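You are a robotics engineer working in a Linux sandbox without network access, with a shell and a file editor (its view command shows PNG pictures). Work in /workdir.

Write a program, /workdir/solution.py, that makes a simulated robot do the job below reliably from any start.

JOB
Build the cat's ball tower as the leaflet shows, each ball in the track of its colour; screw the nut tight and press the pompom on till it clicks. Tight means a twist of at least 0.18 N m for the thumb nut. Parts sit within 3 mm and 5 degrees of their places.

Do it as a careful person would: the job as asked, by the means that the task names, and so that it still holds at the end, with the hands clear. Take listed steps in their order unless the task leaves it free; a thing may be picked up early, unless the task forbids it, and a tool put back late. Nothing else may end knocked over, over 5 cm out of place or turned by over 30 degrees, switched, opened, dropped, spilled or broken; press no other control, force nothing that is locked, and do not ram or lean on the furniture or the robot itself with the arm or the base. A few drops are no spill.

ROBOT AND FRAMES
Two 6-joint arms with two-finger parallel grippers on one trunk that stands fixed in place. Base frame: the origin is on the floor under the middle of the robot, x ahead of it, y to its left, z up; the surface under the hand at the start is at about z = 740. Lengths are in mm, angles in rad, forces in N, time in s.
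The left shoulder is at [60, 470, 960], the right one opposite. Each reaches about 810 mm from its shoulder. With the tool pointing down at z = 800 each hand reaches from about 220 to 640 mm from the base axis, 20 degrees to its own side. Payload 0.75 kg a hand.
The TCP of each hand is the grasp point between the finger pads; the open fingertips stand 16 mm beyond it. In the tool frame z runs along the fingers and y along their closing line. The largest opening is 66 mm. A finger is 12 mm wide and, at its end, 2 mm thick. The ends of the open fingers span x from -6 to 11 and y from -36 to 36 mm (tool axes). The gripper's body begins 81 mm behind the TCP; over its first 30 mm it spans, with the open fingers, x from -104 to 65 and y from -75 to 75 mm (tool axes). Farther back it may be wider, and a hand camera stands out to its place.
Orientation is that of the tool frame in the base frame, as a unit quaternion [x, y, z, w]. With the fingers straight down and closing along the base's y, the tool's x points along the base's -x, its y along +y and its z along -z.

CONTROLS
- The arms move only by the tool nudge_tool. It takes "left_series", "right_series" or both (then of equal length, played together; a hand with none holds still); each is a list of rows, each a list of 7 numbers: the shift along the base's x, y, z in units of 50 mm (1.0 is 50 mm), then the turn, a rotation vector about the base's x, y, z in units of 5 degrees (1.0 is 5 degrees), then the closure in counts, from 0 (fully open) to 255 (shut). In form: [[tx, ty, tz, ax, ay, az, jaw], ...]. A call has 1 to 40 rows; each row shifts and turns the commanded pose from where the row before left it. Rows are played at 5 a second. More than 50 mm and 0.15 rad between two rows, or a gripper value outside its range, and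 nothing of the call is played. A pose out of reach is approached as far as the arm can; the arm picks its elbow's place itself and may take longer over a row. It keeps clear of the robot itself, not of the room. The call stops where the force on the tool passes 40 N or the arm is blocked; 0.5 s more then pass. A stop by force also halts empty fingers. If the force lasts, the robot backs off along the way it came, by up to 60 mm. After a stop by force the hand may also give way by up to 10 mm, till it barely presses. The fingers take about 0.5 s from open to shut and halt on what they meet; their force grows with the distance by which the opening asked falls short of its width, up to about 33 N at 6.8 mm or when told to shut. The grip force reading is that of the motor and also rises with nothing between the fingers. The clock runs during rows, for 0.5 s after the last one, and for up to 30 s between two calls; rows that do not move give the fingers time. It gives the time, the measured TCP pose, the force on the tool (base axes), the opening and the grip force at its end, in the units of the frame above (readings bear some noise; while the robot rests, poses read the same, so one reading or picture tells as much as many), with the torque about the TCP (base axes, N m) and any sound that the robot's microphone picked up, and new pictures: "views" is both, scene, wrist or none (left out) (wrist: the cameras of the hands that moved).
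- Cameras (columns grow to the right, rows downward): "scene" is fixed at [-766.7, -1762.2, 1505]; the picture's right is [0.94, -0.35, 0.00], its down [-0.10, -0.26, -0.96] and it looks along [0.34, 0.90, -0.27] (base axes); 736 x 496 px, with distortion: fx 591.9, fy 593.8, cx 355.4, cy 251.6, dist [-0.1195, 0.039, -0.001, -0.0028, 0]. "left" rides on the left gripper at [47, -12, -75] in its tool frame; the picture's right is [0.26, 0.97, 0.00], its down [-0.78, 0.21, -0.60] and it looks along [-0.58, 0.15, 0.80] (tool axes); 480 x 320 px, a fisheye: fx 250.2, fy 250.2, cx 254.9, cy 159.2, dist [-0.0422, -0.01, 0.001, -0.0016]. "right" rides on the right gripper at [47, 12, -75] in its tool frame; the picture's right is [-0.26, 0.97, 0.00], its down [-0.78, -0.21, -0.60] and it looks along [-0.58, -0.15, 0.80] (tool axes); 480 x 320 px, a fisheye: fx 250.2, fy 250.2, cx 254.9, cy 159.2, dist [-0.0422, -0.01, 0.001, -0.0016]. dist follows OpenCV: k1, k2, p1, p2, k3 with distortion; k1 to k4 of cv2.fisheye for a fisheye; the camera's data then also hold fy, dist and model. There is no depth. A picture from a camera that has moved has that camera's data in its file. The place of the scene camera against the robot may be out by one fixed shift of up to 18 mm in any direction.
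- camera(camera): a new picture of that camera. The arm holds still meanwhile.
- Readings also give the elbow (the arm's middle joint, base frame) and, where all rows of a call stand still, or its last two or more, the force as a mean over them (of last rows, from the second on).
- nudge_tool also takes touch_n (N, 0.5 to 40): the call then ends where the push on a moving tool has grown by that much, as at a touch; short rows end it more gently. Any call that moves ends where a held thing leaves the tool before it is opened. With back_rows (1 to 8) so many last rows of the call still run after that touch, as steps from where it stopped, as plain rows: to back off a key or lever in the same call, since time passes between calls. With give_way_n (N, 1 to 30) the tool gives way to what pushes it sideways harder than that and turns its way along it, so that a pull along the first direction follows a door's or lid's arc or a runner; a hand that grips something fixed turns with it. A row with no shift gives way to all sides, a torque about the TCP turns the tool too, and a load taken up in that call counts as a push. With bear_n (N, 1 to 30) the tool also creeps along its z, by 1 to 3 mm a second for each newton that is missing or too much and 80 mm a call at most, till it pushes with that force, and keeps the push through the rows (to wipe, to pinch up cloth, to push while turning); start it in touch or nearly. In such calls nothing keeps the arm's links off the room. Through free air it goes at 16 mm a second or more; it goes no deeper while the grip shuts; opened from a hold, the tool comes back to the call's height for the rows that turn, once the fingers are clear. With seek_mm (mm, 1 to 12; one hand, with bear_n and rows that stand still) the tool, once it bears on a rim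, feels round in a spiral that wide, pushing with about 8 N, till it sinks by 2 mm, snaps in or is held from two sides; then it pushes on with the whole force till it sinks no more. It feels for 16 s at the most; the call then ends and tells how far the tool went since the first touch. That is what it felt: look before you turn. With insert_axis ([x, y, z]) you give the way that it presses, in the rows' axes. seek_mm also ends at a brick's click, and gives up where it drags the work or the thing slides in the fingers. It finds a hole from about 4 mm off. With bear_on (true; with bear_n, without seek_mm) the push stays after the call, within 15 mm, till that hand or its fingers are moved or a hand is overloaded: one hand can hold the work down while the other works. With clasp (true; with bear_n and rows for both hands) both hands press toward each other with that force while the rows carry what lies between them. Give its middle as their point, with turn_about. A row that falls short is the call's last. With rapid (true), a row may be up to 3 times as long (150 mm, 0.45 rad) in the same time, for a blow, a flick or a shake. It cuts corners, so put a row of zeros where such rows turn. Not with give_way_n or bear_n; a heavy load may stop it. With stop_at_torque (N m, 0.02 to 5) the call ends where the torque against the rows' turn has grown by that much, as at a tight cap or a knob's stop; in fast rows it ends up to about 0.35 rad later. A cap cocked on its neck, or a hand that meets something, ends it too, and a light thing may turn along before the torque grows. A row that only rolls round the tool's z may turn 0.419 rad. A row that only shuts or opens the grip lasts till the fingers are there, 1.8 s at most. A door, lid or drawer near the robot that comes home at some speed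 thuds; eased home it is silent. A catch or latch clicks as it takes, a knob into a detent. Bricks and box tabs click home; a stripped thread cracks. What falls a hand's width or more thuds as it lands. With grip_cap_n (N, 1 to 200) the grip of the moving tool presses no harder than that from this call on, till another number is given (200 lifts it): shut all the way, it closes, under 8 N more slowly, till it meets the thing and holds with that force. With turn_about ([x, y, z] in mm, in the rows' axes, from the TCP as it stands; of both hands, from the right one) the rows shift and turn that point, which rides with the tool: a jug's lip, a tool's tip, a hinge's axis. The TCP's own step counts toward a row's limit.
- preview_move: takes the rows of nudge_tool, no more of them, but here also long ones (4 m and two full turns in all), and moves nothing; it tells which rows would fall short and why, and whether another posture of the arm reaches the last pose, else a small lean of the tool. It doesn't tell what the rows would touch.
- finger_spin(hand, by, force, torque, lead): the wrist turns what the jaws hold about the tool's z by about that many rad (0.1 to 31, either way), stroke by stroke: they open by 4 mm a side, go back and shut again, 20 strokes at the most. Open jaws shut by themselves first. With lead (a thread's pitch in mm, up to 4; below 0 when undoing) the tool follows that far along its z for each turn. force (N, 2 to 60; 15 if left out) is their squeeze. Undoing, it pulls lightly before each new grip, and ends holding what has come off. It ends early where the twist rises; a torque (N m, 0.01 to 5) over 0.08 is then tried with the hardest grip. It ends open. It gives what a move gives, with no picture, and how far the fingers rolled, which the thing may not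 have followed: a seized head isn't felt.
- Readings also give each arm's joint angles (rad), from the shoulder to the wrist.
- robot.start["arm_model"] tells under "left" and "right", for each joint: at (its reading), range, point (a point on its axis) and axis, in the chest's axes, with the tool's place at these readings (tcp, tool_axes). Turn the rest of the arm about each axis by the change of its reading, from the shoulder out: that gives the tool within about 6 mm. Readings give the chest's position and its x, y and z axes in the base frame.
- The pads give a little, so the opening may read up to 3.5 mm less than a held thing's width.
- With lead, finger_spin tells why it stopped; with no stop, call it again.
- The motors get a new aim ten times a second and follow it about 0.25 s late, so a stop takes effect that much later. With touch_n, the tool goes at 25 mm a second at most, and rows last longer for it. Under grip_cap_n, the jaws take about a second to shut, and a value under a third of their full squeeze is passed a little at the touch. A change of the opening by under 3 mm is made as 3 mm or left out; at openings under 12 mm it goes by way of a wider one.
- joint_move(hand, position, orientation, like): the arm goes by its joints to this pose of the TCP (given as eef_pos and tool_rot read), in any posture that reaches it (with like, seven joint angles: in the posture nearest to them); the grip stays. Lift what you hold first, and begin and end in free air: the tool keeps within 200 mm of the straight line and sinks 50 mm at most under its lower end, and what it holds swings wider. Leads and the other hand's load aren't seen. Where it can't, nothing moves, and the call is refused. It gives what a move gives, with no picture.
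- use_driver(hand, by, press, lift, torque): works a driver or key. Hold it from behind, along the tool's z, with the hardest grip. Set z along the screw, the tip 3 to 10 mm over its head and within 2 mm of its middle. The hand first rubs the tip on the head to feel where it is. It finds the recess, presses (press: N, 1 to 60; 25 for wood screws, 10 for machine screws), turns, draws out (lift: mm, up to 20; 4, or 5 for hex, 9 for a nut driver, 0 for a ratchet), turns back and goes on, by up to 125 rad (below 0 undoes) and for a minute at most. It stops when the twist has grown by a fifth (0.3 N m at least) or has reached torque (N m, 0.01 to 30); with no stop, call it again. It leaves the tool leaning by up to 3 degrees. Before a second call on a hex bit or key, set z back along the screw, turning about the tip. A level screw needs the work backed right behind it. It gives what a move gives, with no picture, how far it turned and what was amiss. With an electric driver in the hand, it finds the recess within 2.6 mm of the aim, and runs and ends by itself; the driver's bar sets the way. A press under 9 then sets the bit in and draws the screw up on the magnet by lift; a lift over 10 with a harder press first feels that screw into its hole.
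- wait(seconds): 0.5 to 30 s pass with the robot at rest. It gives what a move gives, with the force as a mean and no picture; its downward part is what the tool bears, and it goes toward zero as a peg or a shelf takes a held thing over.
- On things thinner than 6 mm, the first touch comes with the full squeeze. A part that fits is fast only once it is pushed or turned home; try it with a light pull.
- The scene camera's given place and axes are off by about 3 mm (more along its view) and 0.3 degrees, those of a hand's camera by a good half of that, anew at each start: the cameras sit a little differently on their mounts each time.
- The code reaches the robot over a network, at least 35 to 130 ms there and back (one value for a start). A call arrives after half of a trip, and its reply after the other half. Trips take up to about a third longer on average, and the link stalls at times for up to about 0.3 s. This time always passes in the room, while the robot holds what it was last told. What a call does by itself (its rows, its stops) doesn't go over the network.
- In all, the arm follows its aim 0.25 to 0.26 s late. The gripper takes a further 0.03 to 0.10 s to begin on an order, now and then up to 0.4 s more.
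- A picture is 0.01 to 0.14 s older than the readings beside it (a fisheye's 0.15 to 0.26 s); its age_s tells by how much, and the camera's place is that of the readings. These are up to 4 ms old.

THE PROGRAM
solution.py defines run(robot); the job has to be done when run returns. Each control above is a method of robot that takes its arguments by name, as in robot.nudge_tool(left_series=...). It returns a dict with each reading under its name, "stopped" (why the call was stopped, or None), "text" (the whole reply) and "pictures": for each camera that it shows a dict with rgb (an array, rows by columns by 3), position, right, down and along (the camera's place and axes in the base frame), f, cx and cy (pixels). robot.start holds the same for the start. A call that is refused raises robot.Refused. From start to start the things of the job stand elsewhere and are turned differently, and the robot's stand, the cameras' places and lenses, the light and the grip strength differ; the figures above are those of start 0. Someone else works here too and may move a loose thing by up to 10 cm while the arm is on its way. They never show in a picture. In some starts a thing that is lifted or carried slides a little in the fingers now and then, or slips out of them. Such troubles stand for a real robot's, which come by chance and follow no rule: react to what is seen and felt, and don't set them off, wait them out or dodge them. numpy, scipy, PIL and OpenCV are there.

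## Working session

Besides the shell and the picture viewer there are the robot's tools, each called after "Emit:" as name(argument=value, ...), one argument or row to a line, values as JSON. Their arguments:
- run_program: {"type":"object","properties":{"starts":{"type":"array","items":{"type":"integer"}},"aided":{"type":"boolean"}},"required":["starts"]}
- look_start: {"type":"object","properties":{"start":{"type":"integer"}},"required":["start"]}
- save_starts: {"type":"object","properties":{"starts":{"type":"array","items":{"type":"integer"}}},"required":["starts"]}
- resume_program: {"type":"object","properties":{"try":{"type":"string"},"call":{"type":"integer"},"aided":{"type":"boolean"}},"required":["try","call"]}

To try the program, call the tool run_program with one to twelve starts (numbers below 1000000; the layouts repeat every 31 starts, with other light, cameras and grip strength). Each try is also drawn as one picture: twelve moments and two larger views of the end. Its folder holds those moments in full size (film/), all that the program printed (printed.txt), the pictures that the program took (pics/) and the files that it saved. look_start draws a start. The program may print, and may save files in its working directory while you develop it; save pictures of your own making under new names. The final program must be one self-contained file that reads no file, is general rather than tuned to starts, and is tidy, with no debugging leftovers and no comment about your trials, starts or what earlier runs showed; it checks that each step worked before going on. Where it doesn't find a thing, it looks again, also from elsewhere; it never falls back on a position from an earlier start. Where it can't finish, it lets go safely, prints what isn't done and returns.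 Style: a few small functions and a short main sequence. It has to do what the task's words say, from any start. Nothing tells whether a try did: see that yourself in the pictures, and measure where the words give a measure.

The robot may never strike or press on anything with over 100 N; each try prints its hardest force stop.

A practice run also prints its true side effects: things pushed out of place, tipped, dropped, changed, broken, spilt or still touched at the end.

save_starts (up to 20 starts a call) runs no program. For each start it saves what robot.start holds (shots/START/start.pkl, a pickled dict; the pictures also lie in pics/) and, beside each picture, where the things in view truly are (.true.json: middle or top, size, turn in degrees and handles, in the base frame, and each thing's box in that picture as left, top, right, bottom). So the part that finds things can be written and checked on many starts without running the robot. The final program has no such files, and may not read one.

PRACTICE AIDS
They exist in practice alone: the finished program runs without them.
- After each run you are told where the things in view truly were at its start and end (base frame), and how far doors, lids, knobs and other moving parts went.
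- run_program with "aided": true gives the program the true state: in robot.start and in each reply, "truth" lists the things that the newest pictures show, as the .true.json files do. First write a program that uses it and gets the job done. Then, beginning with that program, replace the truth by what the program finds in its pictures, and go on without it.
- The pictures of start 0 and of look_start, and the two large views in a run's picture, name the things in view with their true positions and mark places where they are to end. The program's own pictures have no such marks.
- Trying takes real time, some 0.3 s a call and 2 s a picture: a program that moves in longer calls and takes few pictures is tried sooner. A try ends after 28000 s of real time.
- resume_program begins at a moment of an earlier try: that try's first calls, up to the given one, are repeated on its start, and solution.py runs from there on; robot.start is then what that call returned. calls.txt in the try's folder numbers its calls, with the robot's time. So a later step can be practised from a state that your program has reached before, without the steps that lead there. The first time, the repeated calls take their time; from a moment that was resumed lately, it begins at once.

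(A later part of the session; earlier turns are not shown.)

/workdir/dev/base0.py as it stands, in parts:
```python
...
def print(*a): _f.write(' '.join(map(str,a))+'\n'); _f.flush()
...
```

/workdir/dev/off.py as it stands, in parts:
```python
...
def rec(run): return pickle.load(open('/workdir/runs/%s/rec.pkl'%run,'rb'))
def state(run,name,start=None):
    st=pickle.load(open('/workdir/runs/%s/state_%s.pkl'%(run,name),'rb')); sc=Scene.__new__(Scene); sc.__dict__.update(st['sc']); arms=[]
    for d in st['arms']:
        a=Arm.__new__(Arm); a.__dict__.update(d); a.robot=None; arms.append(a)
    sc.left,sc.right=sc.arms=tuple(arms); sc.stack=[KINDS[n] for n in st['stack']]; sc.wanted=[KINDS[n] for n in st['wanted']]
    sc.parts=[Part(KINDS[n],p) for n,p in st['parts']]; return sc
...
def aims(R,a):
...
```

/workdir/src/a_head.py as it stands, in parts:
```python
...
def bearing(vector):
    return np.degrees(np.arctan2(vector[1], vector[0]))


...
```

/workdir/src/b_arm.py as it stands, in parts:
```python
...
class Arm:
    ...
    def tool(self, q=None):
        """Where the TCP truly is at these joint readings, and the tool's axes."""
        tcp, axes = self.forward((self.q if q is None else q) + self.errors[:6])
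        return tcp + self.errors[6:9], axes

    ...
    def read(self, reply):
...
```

```bash
cd /workdir && cat src/f_finish.py src/g_main.py
```

```text
# ---------------------------------------------------------------- the nut

TIGHT = 0.3  # N m, as read: well over what is asked, and less than turns the tower
# The hand's sweep to either side and its tilt; the first pair that keeps the elbow well bent is used.
WIDE_STROKES = [(50, 25), (50, 35), (50, 45), (40, 45), (30, 48)]
SHORT_STROKES = [(24, 15), (24, 22), (24, 29), (20, 36)]


def beside(arm, point, offset, tilt):
    """Tool axes with the camera underneath, which leaves the wrist free to roll either way."""
    return arm.facing(point, offset + 180, -tilt)


def swing(arm, point, tilt, start, end, **options):
    """Swings the leaning hand round the upright line through a point."""
    offsets = np.linspace(start, end, int(abs(end - start) / 5) + 2)[1:]
    arm.follow([arm.nearest(point, beside(arm, point, offset, tilt)) for offset in offsets], **options)


def feel_nut(scene, arm):
    """Corrects the tower's place across the fingers that hold the nut."""
    check_grip(arm, NUT, 1.8)
    point, axes = arm.pose()
    across = unit(axes[:, 1] * [1, 1, 0])
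    scene.base = scene.base + across * (across @ (point - scene.base))


def nut_grip(scene):
    return at_height(scene.base, scene.foot(scene.stack.index(NUT)) + NUT.grip)


def stroke(scene, arm, sweep, tilt, steps):
    """Grips the nut, turns it clockwise and lets go. Returns the twist it took."""
    arm.settle(nut_grip(scene), beside(arm, scene.base, sweep, tilt), 1.0)
    arm.set_opening(0)
    feel_nut(scene, arm)
    offsets = np.linspace(sweep, -sweep, steps + 1)
    for start, end in zip(offsets, offsets[1:]):
        swing(arm, nut_grip(scene), tilt, start, end, free=False, rest=0)
        scene.nut_turned += start - end
        twist = min(arm.torque[2], -arm.torque @ arm.tool()[1][:, 2] / np.cos(np.radians(tilt)))
        log('  turn', round(scene.nut_turned), round(end), (arm.pose()[0] - nut_grip(scene)).round(1), arm.force, arm.torque[2], round(twist, 2), arm.opening)
        feel_nut(scene, arm)
        if twist > TIGHT:
            break
    arm.set_opening(NUT.width + 14)
    swing(arm, nut_grip(scene), tilt, end, sweep)
    log('  truth', scene.base[:2], tr(arm, 'nut', 'base'))
    return twist


def screw_nut(scene):
    """Runs the nut down in wide strokes, and tightens it in short ones with the hand more upright."""
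    arm = min(scene.arms, key=lambda arm: apart(arm.shoulder, scene.base))
    visit_tower(scene, arm, arm.facing(scene.base, 25, LEANING))
    for choices, steps, turns in ((WIDE_STROKES, 1, 5), (SHORT_STROKES, 4, 9)):
        for sweep, tilt in choices:
            if arm.joints(nut_grip(scene), beside(arm, scene.base, sweep, tilt))[2] > 1.05:
                break
        axes = beside(arm, scene.base, sweep, tilt)
        log('screw', arm.side, sweep, tilt, apart(arm.shoulder, scene.base))
        arm.opening_asked = NUT.width + 18
        arm.travel(nut_grip(scene) + 20 * UP, axes, POST_TOP + 14)
        arm.sink(nut_grip(scene), axes, step=12)
        while scene.nut_turned < 360 * turns:
            if stroke(scene, arm, sweep, tilt, steps) > TIGHT and steps > 1:
                arm.go(at_height(scene.base, TRAVEL))
                return
    raise Failed("the nut does not get tight")


# ---------------------------------------------------------------- the teaser

# Ways to pinch the lying teaser: the end, how far short of its middle, the fingers' angles to the stalk, a cost.
PINCHES = [(CAP, 0, [0, 8, 16, 24, 156, 164, 172, 180], 0), (CAP, 13, [72, 80, 88, 95], 0.6),
           (POMPOM, 0, [0, 15, 30, 42, 138, 150, 165, 180], 0.8)]
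SOCKET_RINGS = [(0, 0, 360), (2.4, 0, 60), (4.2, 30, 60), (4.8, 0, 60), (6.4, 15, 30)]  # radius, first angle, step


def sight_teaser(scene):
    """Looks at the teaser from close by. Returns its cap, its pompom and all else that is in the way."""
    arm, ends = scene.right, [scene.part(CAP), scene.part(POMPOM)]
    above, obstacles = (ends[0].place + ends[1].place) / 2 + 100 * UP, scene.obstacles(ends)
    options = stances(arm, above, [36, LEANING, 20, 54], FULL_OPENING, obstacles, 0)
    scene.give_way_to(arm)
    arm.opening_asked = FULL_OPENING
    arm.travel(above, options[0].axes if options else arm.facing(above, 20, 54))
    for part in ends:
        sight_part(scene, arm, part, 20)
    log('  teaser', ends[0].place, ends[1].place, apart(ends[0].place, ends[1].place), bearing(ends[1].place - ends[0].place), tr(arm, 'teaser'))
    return *ends, obstacles


def cap_stances(arm, place, heading, obstacles):
    """The ways to lean over a lying teaser and grip its cap, when it points along `heading`."""
    offset = heading + 180 - arm.outward(place)
    return stances(arm, place + CAP.grip * UP, [LEANING, 36, 28], CAP.width + 17, obstacles, 60, [offset])


def pinches(scene, arm, pointing, obstacles):
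    """The ways to pinch the lying teaser, as (cost, end, stance, how far short), the best first."""
    found = []
    for kind, short, angles, cost in PINCHES:
        end = scene.part(kind)
        offsets = pointing - arm.outward(end.place) + np.outer([1, -1], angles).ravel()
        for stance in stances(arm, end.place + kind.grip * UP, [30, LEANING, 15], kind.width + 17, obstacles, 45, offsets, short):
            skew = abs(stance.axes[:, 1] @ level(pointing + (90 if short else 0)))
            found.append((stance.cost + cost + skew, end, stance, short))
    return sorted(found, key=lambda pinch: pinch[0])


def turn_teaser(scene, cap, pompom, obstacles):
    """Lays the teaser where and how its cap can be gripped for the post."""
    arm, pointing, plans = scene.right, bearing(pompom.place - cap.place), []
    places = scene.free_places(TEASER + 16, obstacles)
    places = places[np.argsort([apart(place, cap.place) / 4 + abs(apart(place, arm.shoulder) - 430) for place in places])]
    for (cost, end, start, short), place, offset in product(pinches(scene, arm, pointing, obstacles)[:5], places[:240:8], (42, -42)):
        turn = about_z(np.radians(arm.outward(place) + 180 + offset - pointing))
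        axes, cap_place = turn @ start.axes, place + turn @ (cap.place - end.place)
        ends = stances(arm, place + end.kind.grip * UP, [start.tilt], end.kind.width + 17, obstacles, 45,
                       [bearing(axes[:, 0]) - arm.outward(place)], short)
        grips = ends and cap_stances(arm, cap_place, arm.outward(place) + 180 + offset, obstacles)
        if grips:
            plans.append((cost + ends[0].cost + grips[0].cost + apart(place, end.place) / 500, end, start, short, place, turn))
    if not plans or min(plan[0] for plan in plans) > 12:
        raise Failed("the teaser cannot be laid within reach")
    cost, end, start, short, place, turn = min(plans, key=lambda plan: plan[0])
    other = pompom if end is cap else cap
    log('turn teaser', cost, end.kind.name, short, start.cost, start.tilt, round(wrapped(bearing(start.axes[:, 0]) - pointing)), place, bearing(turn[:, 0]))
    take(scene, arm, end, start.axes, short)
    scene.parts.remove(other)
    other.place = place + turn @ (other.place - end.place)
    put_down(scene, arm, place, turn @ start.axes)
    scene.parts.append(other)


def take_teaser(scene):
    """Grips the teaser's cap. Returns the tilt at which the hand then holds it upright."""
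    arm = scene.right
    for _ in range(3):
        cap, pompom, obstacles = sight_teaser(scene)
        options = cap_stances(arm, cap.place, bearing(pompom.place - cap.place), obstacles)
        log('  options', [(round(o.cost, 2), o.tilt) for o in options])
        if options and options[0].cost < 2:
            take(scene, arm, cap, options[0].axes)
            scene.parts.remove(pompom)
            check_grip(arm, CAP, 2.5)
            axes = arm.tool()[1]
            along = axes.T @ unit(pompom.place + POMPOM.grip * UP - cap.place - CAP.grip * UP)
            arm.held = (arm.held + axes.T @ (CAP.grip * UP) - CAP_LENGTH / 2 * along) * [1, 0, 1]
            return np.degrees(np.arctan2(-along[0], -along[2]))
        turn_teaser(scene, cap, pompom, obstacles)
    raise Failed("the teaser's cap cannot be gripped")


def upright_teaser(arm, tip, tilt):
    """Tool axes that hold the teaser upright over the post, with wrist and elbow well bent."""
    def ease(axes):
        q = arm.joints(tip, axes)
        return min(q[4], 0.6) + min(q[2], 1.2)
    return max((beside(arm, tip, offset, tilt) for offset in (0, 15, -15, 25, -25, 35, -35)), key=ease)


def touch_down(arm, point, axes):
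    """Sets the held cap lightly on the post, and returns the height at which it comes to rest."""
    arm.go(at_height(arm.pose()[0], POST_TOP + 10), axes)
    arm.settle(at_height(point, POST_TOP + 8), axes, 0.7)
    for force in (2, 4, 6, 7):
        arm.push(at_height(point, arm.pose()[0][2] - 3), axes, -force * UP)
    log('  touch', (arm.pose()[0] - at_height(point, POST_TOP)).round(1), arm.force, arm.opening)
    check_grip(arm, CAP)
    return arm.pose()[0][2]


def find_socket(scene, arm, axes):
    """Feels round until the post's tip enters the cap, which then sinks deeper than it does beside the socket."""
    beside_it = touch_down(arm, scene.base + 7 * level(arm.outward(scene.base) + 90), axes)
    rings = [radius * level(arm.outward(scene.base) + 180 + angle) for radius, first, step in SOCKET_RINGS
             for angle in range(first, 360, step)]
    for shift in rings:
        if touch_down(arm, scene.base + shift, axes) < beside_it - 4:
            log('  socket', shift)
            return
    raise Failed("the cap's socket was not found")


def fit_teaser(scene):
    arm = scene.right
    if scene.clicked:
        return
    visit_tower(scene, arm, arm.facing(scene.base, 25, LEANING))
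    tilt = take_teaser(scene)
    axes = upright_teaser(arm, at_height(scene.base, POST_TOP), tilt)
    arm.travel(at_height(scene.base, POST_TOP + 16), axes, POST_TOP + 40)
    check_grip(arm, CAP)
    log('  truth', tilt, arm.q, arm.pose()[0], scene.base, tr(arm, 'teaser', 'base'))
    find_socket(scene, arm, axes)
    seat, arm.sounds = arm.pose()[0], []
    for force in range(9, 34, 3):
        arm.push(at_height(seat, arm.pose()[0][2] - 1), axes, -force * UP)
        log('  press', force, (arm.pose()[0] - seat).round(1), arm.force, arm.opening, arm.sounds)
        scene.clicked = any("snap" in sound or "click" in sound for sound in arm.sounds)
        if scene.clicked or arm.pose()[0][2] < seat[2] - 7:
            break
    arm.push(arm.pose()[0], axes, 0 * UP)
    if not scene.clicked:
        raise Failed("the teaser did not click")
    release(arm, CAP.width + 20)
    arm.go(arm.pose()[0] - 100 * axes[:, 2], axes)
    arm.go(arm.pose()[0] + 30 * UP, axes)
    log('  truth', tr(arm, 'teaser', 'base', 'nut'))


# ---------------------------------------------------------------- the job

def clear_hand(scene, arm):
    """Lays back what a hand still holds, and takes it out of the way."""
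    if arm.load and holds(arm, arm.load[0].kind, 9):
        put_down(scene, arm, arm.load[0].place, arm.load[1])
    elif arm.opening_asked == 0:
        release(arm, min(arm.opening + 16, FULL_OPENING))
    arm.go(at_height(arm.pose()[0], max(arm.pose()[0][2], TRAVEL + 30)), step=25)
    arm.anchor()
    arm.park()


def clear_hands(scene):
    for arm in sorted(scene.arms, key=lambda arm: apart(arm.pose()[0], arm.shoulder + [270, 0, 0]), reverse=True):
        for _ in range(4):
            try:
                clear_hand(scene, arm)
                break
            except (Failed, arm.robot.Refused) as trouble:
                print(f"While clearing the hands: {trouble}.")
                log('CLEAR', trouble)
        else:
            raise Failed(f"the {arm.side} hand cannot get clear")


def look_again(scene):
    """Maps the table anew. Returns pictures of the tower from two sides."""
    views = [visit_tower(scene, scene.right, scene.right.facing(scene.base, offset, LEANING)) for offset in (25, -25)]
    scene.right.park()
    scene.map_table(scene.look_round())
    return views


def attempt(scene, step, *kinds):
    """Carries out a step. After a mishap it clears the hands, looks round and tries again."""
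    for tries in range(5):
        try:
            views = look_again(scene) if tries and step is not Scene.survey else []
            if not any(scene.shows_in_place(view, kind) for view in views for kind in kinds):
                step(scene, *kinds)
            break
        except (Failed, scene.left.robot.Refused) as trouble:
            print(f"Mishap: {trouble}.")
            log('MISHAP', trouble)
            clear_hands(scene)
    else:
        raise Failed(step.__name__.replace("_", " ") + "".join(" " + kind.name for kind in kinds))
    for kind in kinds:
        scene.add(kind)


def build(scene):
    attempt(scene, Scene.survey)
    save_state(scene, 'survey')
    attempt(scene, place_tower)
    for ball_kind, cover in zip(BALLS, [*TRACKS, ROOF]):
        attempt(scene, stack, SPACER)
        attempt(scene, lay_ball, ball_kind)
        attempt(scene, stack, cover)
    save_state(scene, 'roof')
    attempt(scene, stack, NUT)
    save_state(scene, 'nut')
    attempt(scene, screw_nut)
    save_state(scene, 'tight')
    attempt(scene, fit_teaser)
    clear_hands(scene)
```

```bash
cd /workdir && cat dev/off.py dev/sub.py && ls runs | tail -20 && grep -v "cand" runs/028_start10/out.txt | cut -c1-230 | head -120
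```

```text
import pickle,glob,sys,json,base64,zlib,numpy as np,cv2
np.set_printoptions(suppress=True,linewidth=200,precision=2)
for f in sorted(glob.glob('/workdir/src/*.py')): exec(compile(open(f).read(),f,'exec'))
def log(*a): print(*a) if VERB else None
VERB=True
KINDS={k.name:k for k in [BASE,*TRACKS,*BALLS,ROOF,SPACER,NUT,CAP,POMPOM,STAND]}
class Fake:
    def __init__(s,start): s.start=start
def rec(run): return pickle.load(open('/workdir/runs/%s/rec.pkl'%run,'rb'))
def state(run,name,start=None):
    st=pickle.load(open('/workdir/runs/%s/state_%s.pkl'%(run,name),'rb')); sc=Scene.__new__(Scene); sc.__dict__.update(st['sc']); arms=[]
    for d in st['arms']:
        a=Arm.__new__(Arm); a.__dict__.update(d); a.robot=None; arms.append(a)
    sc.left,sc.right=sc.arms=tuple(arms); sc.stack=[KINDS[n] for n in st['stack']]; sc.wanted=[KINDS[n] for n in st['wanted']]
    sc.parts=[Part(KINDS[n],p) for n,p in st['parts']]; return sc
def views_of(R,sc,lo=0,hi=10**6):
    out=[]
    for i,(n,kw,r) in enumerate(R):
        if lo<=i<=hi and kw.get('views')=='wrist':
            a=sc.left if 'left_series' in kw else sc.right
            a.read(r); v=View(a); v.n=i; v.raw=r['pictures'][a.side]['rgb']; out.append(v)
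    return out
def truths(R,lo=0,hi=10**6):
    T={}
    for i,(n,kw,r) in enumerate(R):
        if lo<=i<=hi:
            for t in r.get('truth') or []:
                if 'centre' in t: T.setdefault((t['name'],tuple(t['centre'][:2])),t)
    return list(T.values())
def aims(R,a):
    "replay commanded joint aims of arm a: yields (i,aim,q,reply,kw)"
    tcp=ax=None
    for i,(n,kw,r) in enumerate(R):
        if n=='joint_move' and kw['hand']==a.side:
            tcp=np.array(kw['position']); ax=Rotation.from_quat(kw['orientation']).as_matrix()
        elif n=='nudge_tool' and a.side+'_series' in kw and tcp is not None:
            for row in kw[a.side+'_series']:
                tcp=tcp+50*np.array(row[:3]); ax=Rotation.from_rotvec(np.radians(5*np.array(row[3:6]))).as_matrix()@ax
        else: continue
        a.read(r); yield i,a.inverse(tcp,ax),a.q.copy(),r,kw
def layout(s):
    seen={}
    for f in glob.glob('/workdir/shots/%d/pics/*.true.json'%s):
        d=json.load(open(f))
        for t in (d if isinstance(d,list) else d.get('things',d)):
            if 'centre' in t: seen[(t['name'],tuple(t['centre']))]=t
    return list(seen.values())
def jac(a,q):
    t,ax=a.forward(q); J=np.zeros((6,6))
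    for k in range(6):
        d=np.zeros(6); d[k]=1e-5; t2,ax2=a.forward(q+d); J[:3,k]=(t2-t)/1e-2; J[3:,k]=turn_between(ax,ax2)/1e-5
    return J
def sub(f,a,b):
    s=open(f).read(); assert s.count(a)==1,(f,a,s.count(a)); open(f,'w').write(s.replace(a,b))
021_start8
022_start8
023_start8
024_start8
025_start8
026_start8
027_start0
027_start11
027_start13
027_start2
027_start5
027_start9
028_start10
028_start13
028_start16
028_start19
028_start2
028_start22
028_start28
028_start5
cal 39 0.19914506213090097 [-0.51 -0.29  0.57  0.58  0.56 -2.6   1.02 -0.35 -1.47 -2.05  1.19 -1.45] [-0.01  0.1  -0.29  1.01  0.26 -3.04 -1.02  0.35 -1.08  0.5   1.09 -2.7 ]
parts [('green track', array([547., 216., 740.])), ('yellow track', array([ 574., -353.,  740.])), ('orange track', array([ 421., -254.,  740.])), ('roof', array([393., 111., 740.])), ('blue ball', array([ 316., -396.,  741.])), (
== state survey call 44
place tower [-60.  36.   0.] 51.097506042564305 -15.043119491732 []
  tower base [ 0.47 -0.14] 1.0
  closed 11.6
  haul [ 60.32 -35.95  -0.02] [-1.55  0.89  4.  ] [ 0.7 -2.   1.5] 11.6
  haul [ 60.41 -35.87  -0.01] [-3.13  1.79  4.  ] [-1.1 -5.1  0.1] 11.6
  haul [ 59.47 -35.78   0.17] [-4.39  2.68  4.  ] [ 4.8 -2.1 -2.1] 11.6
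  haul [ 55.76 -32.19  -0.31] [-4.82  2.53  4.  ] [ 4.5 -2.2  0.8] 11.6
  haul [ 55.55 -32.14  -0.34] [-6.32  3.42  4.  ] [ 3.7 -6.4 -0.6] 11.6
  haul [ 55.08 -31.7   -0.32] [-7.73  4.19  4.  ] [ 6.  -4.2 -0.3] 11.6
  haul [ 42.17 -20.57  -1.52] [-5.42  1.75  4.  ] [ 4.8 -4.6 -2.6] 11.6
  haul [ 36.54 -14.97  -2.22] [-5.35  0.86  4.  ] [ 7.5 -0.4 -1.3] 11.2
  haul [ 36.77 -14.89  -2.23] [-7.09  1.52  4.  ] [ 8.7  0.4 -1. ] 11.2
  haul [ 33.94 -13.56  -2.21] [-7.91  1.79  4.  ] [ 9.4 -0.8 -0.9] 11.2
  haul [ 29.23 -11.21  -2.6 ] [-8.16  1.76  4.  ] [ 8.2 -2.6 -0.5] 10.9
  haul [24.18 -8.21 -2.78] [-8.33  1.5   4.  ] [ 6.8 -3.   0. ] 9.9
  haul [18.16 -5.08 -2.89] [-8.23  1.14  4.  ] [ 7.5 -2.  -0.2] 9.9
  haul [13.78 -3.13 -3.2 ] [-8.65  1.04  4.  ] [ 9.1 -1.1 -1. ] 9.6
  haul [ 8.36 -0.09 -3.58] [-8.78  0.53  4.  ] [ 8.2 -2.  -0.6] 9.2
  haul [ 2.37  1.62 -3.87] [-8.78  0.03  4.  ] [ 8.5 -0.7 -0.8] 9.2
  tower base [-2.44 -6.1 ] 1.0
spacer [(0.17, 'left'), (0.17, 'left'), (0.23, 'left')]
  tower base [-0.1 -0.1] 1.0
  sight spacer [-0.77 -0.05  0.  ] 1.0
      sink [ 2.65 -0.75  1.18] 795 [-0.8  1.   2.7]
      sink [ 1.29 -1.64 -0.43] 779 [-1.4  0.1  0.7]
  sight spacer [ 0.09 -0.51  0.  ] 0.95
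      sink [ 1.04 -0.43  0.93] 758 [-0.4  1.3  1.2]
  sight spacer [-0.24  0.3   0.  ] 0.92
  at grip [ 0.14 -0.01 -1.16] [-0.6  0.4  1.6]
  closed 32.3
  inhand [ 0.45 -0.09 -1.62]
  carry 36 [42, 42, 42, 42, 42, 42, 42, 42, 42, 42, 42, 42, 226, 230] True
  inhand [-0.12  0.35  1.24] 32.3
      sink [ 0.18 -1.12  3.15] 958 [ 1.1 -1.   0.5]
      sink [ 1.8   0.97 -2.59] 944 [-0.5 -0.9  0.6]
      sink [-0.57 -0.57  0.85] 933 [ 0.5 -0.6  1.6]
      sink [-0.72 -0.64 -0.15] 920 [ 0.2 -0.4  0.6]
      sink [ 0.17 -0.63 -0.87] 913 [ 0.3 -1.2  2. ]
      sink [-0.33 -0.11  0.23] 883 [-0.8 -1.5  1.9]
      sink [-0.25 -0.24 -0.93] 852 [-0.6  0.   1.1]
      sink [-0.07 -0.28  1.08] 824 [-0.7 -1.3  0.5]
      sink [-0.21 -0.32 -0.41] 793 [-1.  -0.2  0.7]
      sink [-0.07 -0.64  1.47] 775 [-5.   4.4  1.6]
      sink [ 0.21 -1.31  0.92] 768 [-0.5 -0.3  0.6]
  seat [ 0.21 -1.31  0.92] [-0.5 -0.3  0.6]
  truth [('tower base', [479.0, -51.0, 850.0], 0), ('tower spacer', [479.0, -51.0, 778.0], 0)]
blue ball right 0.5337830092703568 20 30
  sight blue ball [-0.82 -0.44  0.  ] 1.0
      sink [-0.15 -0.7  -0.2 ] 799 [ 0.  -0.2  0.7]
      sink [-0.09 -1.43  0.66] 783 [0.1 0.2 2.4]
  sight blue ball [-0.41 -0.24  0.  ] 1.0
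      sink [ 0.19 -0.14 -0.53] 760 [0.2 0.5 2.1]
  sight blue ball [-0.09 -0.04  0.  ] 1.0
  at grip [ 0.38  0.02 -0.44] [ 1.4  0.3 -1.6]
  closed 30.4
  carry 26 [42, 42, 42, 42, 42, 42, 42, 42, 42, 42, 42, 42] True
      sink [-1.04 -1.41 -0.41] 755 [0.9 1.6 0.7]
  ball [ 0.31 -1.16 -0.52] [-0.5 -1.7  0.6] 30.4
green track [(0.96, 'left'), (8.97, 'left')]
  tower base [-0.04 -0.5 ] 1.0
  sight green track [ 0.27 -1.68  0.  ] 0.9
      sink [-0.35  1.04 -0.21] 796 [ 0.5 -0.1 -0.4]
      sink [ 1.86 -1.89  2.12] 782 [-2.7  2.2  1.8]
  sight green track [-0.18 -0.58  0.  ] 0.93
      sink [ 0.95  0.29 -0.13] 758 [-3.   2.2  0.5]
  sight green track [-0.05 -0.05  0.  ] 0.98
  at grip [-0.43  0.02 -0.23] [-2.5  1.7  0.8]
  closed 29.4
  inhand [ 0.15 -0.17  0.09]
  carry 29 [235, 235, 235, 235, 235, 235, 235, 235, 235, 235, 235] True
  inhand [-1.4   0.31  1.68] 28.7
   #144 nudge_tool 382.4 None ['heard: thud']
      sink [ 7.85  4.6  -1.27] 958 [4.9 2.  2. ]
      sink [1.78 1.41 0.29] 946 [4.9 3.7 1.1]
      sink [2.35 0.73 4.45] 938 [5.2 3.5 3.3]
      sink [1.65 1.08 1.02] 927 [5.3 4.3 3.8]
      sink [-0.23  1.07 -3.7 ] 912 [4.7 4.6 3.3]
   #154 nudge_tool 398.2 stopped in row 6 (left hand): the held thing left the tool; the commanded pose is now the measured one ['stopped in row 6 (left hand): the held thing left the tool; the commanded pose is now the measured o
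MISHAP the left arm was stopped
  tower base [-61.14 -60.67] 0.78
  tower base [ 0.12 -0.75] 0.74
parts [('green track', array([482.,  27., 740.])), ('yellow track', array([ 574., -353.,  740.])), ('orange track', array([ 412., -287.,  740.])), ('roof', array([393., 112., 740.])), ('green ball', array([ 439., -510.,  741.])), 
green track [(0.4, 'left'), (1.01, 'left'), (1.52, 'right')]
  tower base [-0.03 -0.13] 0.78
MISHAP the green track is no longer where it was
  tower base [0.57 0.1 ] 0.74
  tower base [-0.93  0.09] 0.74
parts [('green track', array([480.,  28., 740.])), ('yellow track', array([ 574., -353.,  740.])), ('orange track', array([ 412., -287.,  740.])), ('roof', array([393., 111., 740.])), ('green ball', array([ 439., -510.,  740.])), 
green track [(0.4, 'left'), (0.91, 'left'), (1.35, 'right')]
  tower base [ 0.17 -0.48] 0.78
MISHAP the green track is no longer where it was
  tower base [-0.12  0.47] 0.74
  tower base [-0.08  0.55] 0.74
parts [('green track', array([481.,  28., 740.])), ('yellow track', array([ 574., -353.,  740.])), ('orange track', array([ 412., -287.,  740.])), ('roof', array([393., 111., 740.])), ('green ball', array([ 439., -510.,  741.])), 
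green track [(0.4, 'left'), (0.97, 'left'), (1.45, 'right')]
  tower base [ 0.6  -0.49] 0.8
MISHAP the green track is no longer where it was
  tower base [-0.49 -0.29] 0.74
  tower base [-0.39 -0.12] 0.74
parts [('green track', array([481.,  27., 740.])), ('yellow track', array([ 574., -353.,  740.])), ('orange track', array([ 412., -287.,  740.])), ('roof', array([392., 111., 740.])), ('green ball', array([ 439., -510.,  741.])), 
green track [(0.4, 'left'), (0.99, 'left'), (1.45, 'right')]
  tower base [0.55 0.19] 0.78
MISHAP the green track is no longer where it was
FAILED stack green track
```

```bash
cd /workdir && cat > tmp/q1.py <<'E'
import sys; sys.path.insert(0,'dev')
exec(open('dev/off.py').read())
R=rec('028_start10'); sc=state('028_start10','survey'); a=sc.left
for i,aim,q,r,kw in aims(R,a):
    if 134<=i<=156:
        tcp,ax=a.tool()
        print(i,r['time_s'],len(kw.get('left_series',[])),'tcp',tcp,'tilt %.1f az %.1f'%(np.degrees(np.arccos(-ax[2,2])),bearing(ax[:,2])),'open',a.opening,'F',a.force,'T',a.torque,r.get('heard'),'lag',((q-aim)*1000).round())
        for t in r.get('truth') or []:
            if 'green track' in t['name'] or 'base' in t['name']: print('      ',t['name'],t.get('centre'),t.get('tilt'))
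E
python tmp/q1.py; ls runs/028_start10 runs/028_start10/pics | head -70
```

```text
134 365.5 4 tcp [546.46 208.56 789.92] tilt 40.8 az 56.8 open 46.9 F [-2.7  2.2  1.8] T [0.06 0.04 0.08] None lag [-1. 11.  4.  9. 11. -8.]
       tower base [479.0, -51.0, 850.0] 0
       green track [550.0, 212.0, 750.0] 0
135 366.4 1 tcp [546.56 208.36 789.92] tilt 40.8 az 56.8 open 46.9 F [-2.1  2.4  1.2] T [0.03 0.05 0.05] None lag [-1. 12.  2.  9. 12. -9.]
       tower base [479.0, -51.0, 850.0] 0
       green track [550.0, 212.0, 750.0] 0
136 368.1 5 tcp [545.37 210.11 765.64] tilt 41.1 az 57.2 open 46.9 F [-3.   2.2  0.5] T [-0.03  0.03  0.03] None lag [-2. 11.  5.  6.  7. -5.]
       tower base [479.0, -51.0, 850.0] 0
       green track [550.0, 212.0, 750.0] 0
137 369.3 3 tcp [543.97 209.9  762.56] tilt 40.8 az 57.6 open 46.9 F [-3.1  2.2  1.8] T [0.05 0.   0.02] None lag [-3.  9.  7.  5.  6. -4.]
       tower base [479.0, -51.0, 850.0] 0
       green track [550.0, 212.0, 750.0] 0
138 370.1 1 tcp [543.97 209.81 762.56] tilt 40.8 az 57.3 open 46.9 F [-2.5  1.7  0.8] T [0.08 0.   0.05] None lag [-2.  8. 10.  3.  3. -1.]
       tower base [479.0, -51.0, 850.0] 0
       green track [550.0, 212.0, 750.0] 0
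139 371.5 3 tcp [544.28 209.2  762.26] tilt 40.7 az 57.5 open 29.4 F [-2.3  2.4  1.7] T [-0.08  0.01  0.01] None lag [-2. 11.  3.  6.  6. -3.]
       tower base [479.0, -51.0, 850.0] 0
       green track [550.0, 212.0, 750.0] 0
140 372.3 1 tcp [544.38 209.1  762.26] tilt 40.7 az 57.4 open 29.4 F [-1.2  1.6  2.1] T [0.07 0.06 0.05] None lag [-2. 11.  3.  5.  6. -5.]
       tower base [479.0, -51.0, 850.0] 0
       green track [550.0, 212.0, 750.0] 0
141 379.2 31 tcp [492.33 -26.12 995.59] tilt 41.0 az -22.5 open 28.7 F [-1.   7.2 -0.1] T [ 0.05  0.01 -0.01] None lag [-41.   7.  17. -14.  11.   3.]
       tower base [465.0, -108.0, 858.0] 6
       green track [502.0, -31.0, 982.0] 17
142 380.0 1 tcp [491.93 -26.52 995.59] tilt 41.1 az -22.5 open 28.7 F [-1.3  7.6 -1.4] T [ 0.05  0.   -0.02] None lag [-40.   6.  18. -14.  10.   2.]
       tower base [464.0, -108.0, 859.0] 6
       green track [502.0, -32.0, 982.0] 17
143 381.2 3 tcp [463.4  -48.98 984.34] tilt 40.0 az -26.5 open 28.7 F [3.2 1.2 0.4] T [ 0.07  0.03 -0.02] None lag [-28.  26.  -8.  -7.  19.  -5.]
       tower base [417.0, -123.0, 857.0] 5
       green track [472.0, -55.0, 971.0] 16
144 382.4 3 tcp [479.34 -40.62 988.99] tilt 41.3 az -25.3 open 28.7 F [ 1.4  0.8 -1.5] T [0.09 0.   0.07] thud lag [-12.  32.  13.   0.  14.  -4.]
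       tower base [420.0, -114.0, 850.0] 0
       green track [489.0, -46.0, 976.0] 17
145 383.6 3 tcp [477.24 -36.69 981.95] tilt 40.1 az -24.3 open 28.7 F [ 6.3 -3.8  0.5] T [-0.14  0.01  0.04] None lag [-41.  35.   5. -12.   3.  11.]
       tower base [420.0, -114.0, 851.0] 0
       green track [486.0, -42.0, 969.0] 15
146 384.8 3 tcp [473.83 -41.92 985.12] tilt 40.7 az -25.7 open 28.7 F [ 2.9  2.  -2.9] T [ 0.11 -0.07  0.07] None lag [-47.  37.  26. -13.   7.   3.]
       tower base [418.0, -116.0, 853.0] 2
       green track [483.0, -48.0, 972.0] 16
147 386.0 3 tcp [469.12 -47.52 995.48] tilt 41.2 az -26.5 open 28.7 F [ 3.3  3.4 -4. ] T [ 0.07 -0.12  0.  ] None lag [-42.  37.  10. -10.  13.  -6.]
       tower base [416.0, -118.0, 856.0] 3
       green track [478.0, -54.0, 982.0] 17
148 387.2 3 tcp [478.43 -40.66 992.98] tilt 41.4 az -25.8 open 28.7 F [ 4.5 -1.2 -1.7] T [ 0.08 -0.07  0.09] None lag [-25.  36.  -1. -11.  12.  -0.]
       tower base [420.0, -114.0, 851.0] 0
       green track [488.0, -47.0, 980.0] 17
149 388.9 6 tcp [478.97 -40.32 979.7 ] tilt 41.5 az -25.0 open 28.7 F [4.9 2.  2. ] T [-0.06  0.12  0.1 ] None lag [-53.  11.   0. -14.   5.  16.]
       tower base [420.0, -114.0, 851.0] 0
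       green track [488.0, -46.0, 967.0] 16
150 390.8 6 tcp [473.11 -43.56 968.04] tilt 40.9 az -25.9 open 28.7 F [4.9 3.7 1.1] T [0.   0.08 0.04] None lag [-56.  12.  -3. -12.   8.  15.]
       tower base [416.0, -115.0, 854.0] 2
       green track [482.0, -49.0, 955.0] 15
151 392.6 6 tcp [473.56 -44.07 960.44] tilt 41.4 az -26.2 open 28.7 F [5.2 3.5 3.3] T [-0.08  0.12  0.07] None lag [-60.   7.  -8. -12.   9.  17.]
       tower base [416.0, -116.0, 854.0] 2
       green track [482.0, -50.0, 948.0] 12
152 394.4 6 tcp [472.88 -43.79 949.48] tilt 41.3 az -26.1 open 28.7 F [5.3 4.3 3.8] T [-0.14  0.18  0.11] None lag [-62.   3.  -3. -16.   4.  22.]
       tower base [415.0, -116.0, 855.0] 3
       green track [480.0, -49.0, 937.0] 4
153 396.1 6 tcp [471.28 -43.91 933.85] tilt 40.5 az -26.2 open 28.7 F [4.7 4.6 3.3] T [-0.31  0.17  0.03] None lag [-65.   6.  -0.  -8.   4.  22.]
       tower base [412.0, -114.0, 855.0] 3
       green track [476.0, -48.0, 923.0] 30
154 398.2 6 tcp [435.94 -70.45 900.08] tilt 40.4 az -30.0 open 0.0 F [0.2 0.5 0. ] T [ 0.03 -0.04  0.01] None lag [0. 8. 4. 0. 4. 1.]
       tower base [418.0, -112.0, 850.0] 0
       green track [478.0, 27.0, 766.0] 10
155 399.6 3 tcp [436.14 -70.34 900.08] tilt 40.4 az -29.9 open 15.8 F [ 1.2 -1.   0. ] T [0.05 0.07 0.07] None lag [ 0.  9.  4. -1.  5.  6.]
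       tower base [418.0, -112.0, 850.0] 0
       green track [478.0, 27.0, 766.0] 10
156 401.6 7 tcp [ 435.37  -71.43 1018.19] tilt 40.5 az -30.8 open 15.8 F [-1.5  5.4 -1.3] T [-0.04 -0.04 -0.04] None lag [ -1.  -3.  19.   1. -13.   3.]
       tower base [418.0, -112.0, 850.0] 0
       green track [478.0, 27.0, 766.0] 10
runs/028_start10:
calls.txt
film
film.png
out.txt
pics
printed.txt
rec.pkl
solution.py
state_survey.pkl

runs/028_start10/pics:
000_left.json
000_left.png
000_right.json
000_right.png
000_scene.json
000_scene.png
009_right.json
009_right.png
014_left.json
014_left.png
016_left.json
016_left.png
019_left.json
019_left.png
021_left.json
021_left.png
028_left.json
028_left.png
031_left.json
031_left.png
033_left.json
033_left.png
039_right.json
039_right.png
041_right.json
041_right.png
044_right.json
044_right.png
047_right.json
047_right.png
050_right.json
050_right.png
055_right.json
055_right.png
057_right.json
057_right.png
060_right.json
060_right.png
062_right.json
062_right.png
067_right.json
067_right.png
095_right.json
095_right.png
100_left.json
100_left.png
103_left.json
103_left.png
107_left.json
107_left.png
111_left.json
111_left.png
113_left.json
113_left.png
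116_left.json
116_left.png
134_left.json
134_left.png
```

```bash
cd /workdir && cat dev/mont.py; ls runs/028_start10/pics | grep png | sed -n 28,45p | tr '\n' ' '; cat > tmp/q2.py <<'E'
import sys; sys.path.insert(0,'dev')
exec(open('dev/off.py').read())
R=rec('028_start10')
ims=[cv2.resize(R[i][2]['pictures']['left']['rgb'][::-1,::-1],None,fx=1.5,fy=1.5) for i in (140,142)]
cv2.imwrite('tmp/m.png',np.hstack(ims)[:,:,::-1])
for i in (140,141,142):
    print([t for t in R[i][2]['truth'] if t['name']=='green track'])
E
python tmp/q2.py
```

```text
import sys,cv2,numpy as np,glob,os
# mont.py out scale cols files...
out,sc,cols=sys.argv[1],float(sys.argv[2]),int(sys.argv[3]); ims=[]
for f in sys.argv[4:]:
    a=cv2.imread(f)
    if 'scene' not in f and 'film' not in f and not os.environ.get('RAW'): a=a[::-1,::-1]
    a=cv2.resize(np.ascontiguousarray(a),(int(480*sc),int(320*sc)),interpolation=cv2.INTER_CUBIC if a.shape[1]<480*sc else cv2.INTER_AREA)
    cv2.putText(a,os.path.basename(f)[:-4],(3,14),0,0.5,(0,255,255),1); ims.append(a)
while len(ims)%cols: ims.append(ims[0]*0)
cv2.imwrite(out,np.vstack([np.hstack(ims[i:i+cols]) for i in range(0,len(ims),cols)]))
116_left.png 134_left.png 139_right.png 142_right.png 148_right.png 155_right.png 161_left.png 163_left.png 167_left.png 170_left.png 172_left.png 174_left.png 198_right.png 202_right.png 206_left.png 208_left.png 210_left.png 212_left.png [{'name': 'green track', 'centre': [550.0, 212.0, 750.0], 'size': [188.0, 188.0, 20.0], 'yaw': -90.0, 'tilt': 0, 'foot_top_z': [740.0, 760.0]}]
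[{'name': 'green track', 'centre': [502.0, -31.0, 982.0], 'size': [188.0, 188.0, 20.0], 'yaw': -160.0, 'tilt': 17, 'foot_top_z': [935.0, 1030.0]}]
[{'name': 'green track', 'centre': [502.0, -32.0, 982.0], 'size': [188.0, 188.0, 20.0], 'yaw': -160.0, 'tilt': 17, 'foot_top_z': [935.0, 1030.0]}]
```

View /workdir/tmp/m.png

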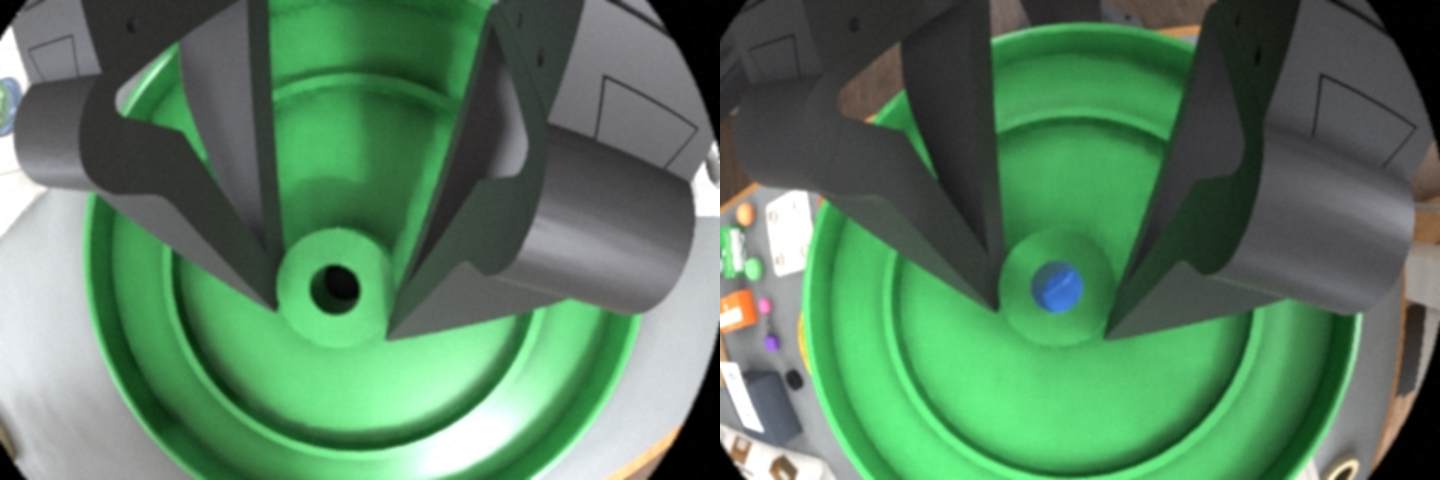

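```bash
cd /workdir && cat > tmp/q3.py <<'E'
import sys; sys.path.insert(0,'dev')
exec(open('dev/off.py').read())
for run in sys.argv[1:]:
    R=rec(run); last=None; out=[]
    for i,(n,kw,r) in enumerate(R):
        for side in('left','right'):
            if side+'_series' in kw and kw[side+'_series'][-1][6]>254 and r[side+'_opening']>5:
                tcp=np.array(r[side+'_eef_pos'])
                c=[t for t in r.get('truth') or [] if 'centre' in t and np.linalg.norm(np.array(t['centre'])-tcp)<42 and 'base' not in t['name'] and 'ball' not in t['name']]
                if c:
                    t=min(c,key=lambda t:np.linalg.norm(np.array(t['centre'])-tcp))
                    if t['tilt']>=3 and 'teaser' not in t['name'] and (t['name'],t['tilt'])!=last:
                        out.append((i,t['name'][:9],t['tilt'],int(t['centre'][2]),r[side+'_opening'])); last=(t['name'],t['tilt'])
    print(run,out[:22])
E
python tmp/q3.py 028_start10 028_start16 028_start5 028_start2 028_start13 028_start19 028_start22 028_start28 027_start2 027_start0 027_start9 027_start11 027_start5 027_start13
```

```text
028_start10 [(141, 'green tra', 17, 982, 28.7), (143, 'green tra', 16, 971, 28.7), (144, 'green tra', 17, 976, 28.7), (145, 'green tra', 15, 969, 28.7), (146, 'green tra', 16, 972, 28.7), (147, 'green tra', 17, 982, 28.7), (149, 'green tra', 16, 967, 28.7), (150, 'green tra', 15, 955, 28.7), (151, 'green tra', 12, 948, 28.7), (152, 'green tra', 4, 937, 28.7), (153, 'green tra', 30, 923, 28.7)]
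028_start16 [(221, 'yellow tr', 4, 936, 28.7), (222, 'yellow tr', 6, 934, 28.7), (223, 'yellow tr', 5, 960, 28.7), (226, 'yellow tr', 6, 924, 28.7), (227, 'yellow tr', 4, 897, 28.7), (261, 'tower spa', 3, 936, 32.2), (262, 'tower spa', 5, 944, 32.2), (264, 'tower spa', 4, 940, 32.2), (265, 'tower spa', 5, 936, 32.2), (266, 'tower spa', 6, 942, 32.2), (270, 'tower spa', 7, 939, 32.2), (274, 'tower spa', 8, 943, 32.2), (275, 'tower spa', 7, 780, 32.2), (359, 'tower spa', 3, 971, 32.2), (360, 'tower spa', 5, 976, 32.2), (361, 'tower spa', 4, 977, 32.2), (365, 'tower spa', 5, 965, 32.2), (367, 'tower spa', 4, 941, 32.2), (369, 'tower spa', 5, 944, 32.2), (372, 'tower spa', 4, 937, 32.2), (373, 'tower spa', 6, 944, 32.2), (375, 'tower spa', 5, 938, 32.2)]
028_start5 [(173, 'green tra', 4, 923, 29.4), (175, 'green tra', 3, 864, 29.4), (291, 'tower spa', 3, 943, 32.1), (292, 'tower spa', 4, 951, 32.1), (293, 'tower spa', 3, 939, 32.1), (296, 'tower spa', 4, 870, 32.1), (297, 'tower spa', 3, 865, 32.1)]
028_start2 [(61, 'tower spa', 9, 982, 32.8), (63, 'tower spa', 8, 980, 32.8), (67, 'tower spa', 9, 975, 32.8), (70, 'tower spa', 8, 940, 32.8), (133, 'green tra', 4, 800, 29.2), (161, 'tower spa', 5, 936, 32.0), (162, 'tower spa', 6, 938, 32.0), (164, 'tower spa', 5, 945, 32.0), (167, 'tower spa', 4, 897, 32.0), (239, 'tower spa', 3, 954, 32.0), (240, 'tower spa', 4, 942, 32.0), (243, 'tower spa', 3, 894, 32.0), (244, 'tower spa', 4, 866, 32.0), (366, 'tower roo', 3, 925, 28.4)]
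028_start13 [(209, 'green tra', 3, 801, 28.4), (242, 'tower spa', 3, 942, 32.5)]
028_start19 [(70, 'tower spa', 4, 936, 32.6), (71, 'tower spa', 5, 942, 32.6), (73, 'tower spa', 4, 942, 32.6), (78, 'tower spa', 3, 834, 32.6), (79, 'tower spa', 4, 804, 32.6), (80, 'tower spa', 3, 783, 32.6), (301, 'orange tr', 6, 934, 28.3), (302, 'orange tr', 8, 938, 28.3), (304, 'orange tr', 7, 943, 28.3), (307, 'orange tr', 4, 895, 28.3)]
028_start22 [(212, 'yellow tr', 3, 935, 28.6), (213, 'yellow tr', 4, 939, 28.6), (214, 'yellow tr', 5, 953, 28.6), (215, 'yellow tr', 4, 944, 28.6), (219, 'yellow tr', 3, 861, 28.6)]
028_start28 [(61, 'tower spa', 4, 981, 32.7), (64, 'tower spa', 3, 973, 32.7), (74, 'tower spa', 4, 924, 32.7), (75, 'tower spa', 3, 894, 32.7), (148, 'tower spa', 7, 983, 32.7), (150, 'tower spa', 6, 973, 32.7), (155, 'tower spa', 5, 968, 32.7), (156, 'tower spa', 6, 956, 32.7), (159, 'tower spa', 5, 926, 32.7), (160, 'tower spa', 3, 897, 32.7), (236, 'tower spa', 4, 940, 31.9), (238, 'tower spa', 3, 932, 31.9), (240, 'tower spa', 4, 895, 31.9)]
027_start2 [(184, 'tower spa', 3, 944, 32.4), (326, 'tower spa', 180, 751, 32.8), (328, 'tower spa', 179, 984, 32.4), (330, 'tower spa', 180, 977, 32.8), (332, 'tower spa', 179, 981, 32.8), (333, 'tower spa', 180, 972, 32.8), (334, 'tower spa', 179, 975, 32.8), (335, 'tower spa', 180, 978, 32.8), (336, 'tower spa', 179, 971, 32.8), (338, 'tower spa', 180, 947, 32.8), (340, 'tower spa', 179, 926, 32.8), (343, 'tower spa', 180, 836, 32.4), (384, 'yellow tr', 7, 929, 29.2), (386, 'yellow tr', 4, 895, 28.8), (389, 'yellow tr', 3, 842, 28.8), (419, 'tower spa', 4, 937, 32.8), (420, 'tower spa', 5, 938, 32.8), (425, 'tower spa', 3, 896, 32.0)]
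027_start0 [(72, 'tower spa', 3, 943, 31.9), (163, 'tower spa', 4, 942, 32.3), (164, 'tower spa', 3, 960, 32.3), (165, 'tower spa', 4, 946, 32.3), (169, 'tower spa', 3, 891, 32.3), (397, 'tower roo', 5, 927, 28.6)]
027_start9 [(230, 'tower spa', 5, 936, 31.9), (231, 'tower spa', 7, 939, 31.9), (234, 'tower spa', 6, 937, 31.9), (235, 'tower spa', 7, 938, 31.9), (238, 'tower spa', 6, 936, 31.9), (239, 'tower spa', 7, 926, 31.9), (240, 'tower spa', 4, 896, 31.9), (244, 'tower spa', 3, 821, 31.8), (286, 'yellow tr', 3, 931, 28.6), (315, 'tower spa', 4, 936, 32.0), (316, 'tower spa', 5, 941, 32.0), (317, 'tower spa', 4, 957, 32.0), (318, 'tower spa', 5, 944, 32.0), (319, 'tower spa', 4, 935, 32.0), (320, 'tower spa', 5, 924, 32.0), (321, 'tower spa', 4, 894, 32.0), (323, 'tower spa', 3, 863, 31.9), (372, 'orange tr', 3, 919, 28.6)]
027_start11 []
027_start5 [(379, 'tower spa', 7, 935, 31.9), (382, 'tower spa', 6, 950, 31.9), (387, 'tower spa', 4, 905, 31.9)]
027_start13 []
```

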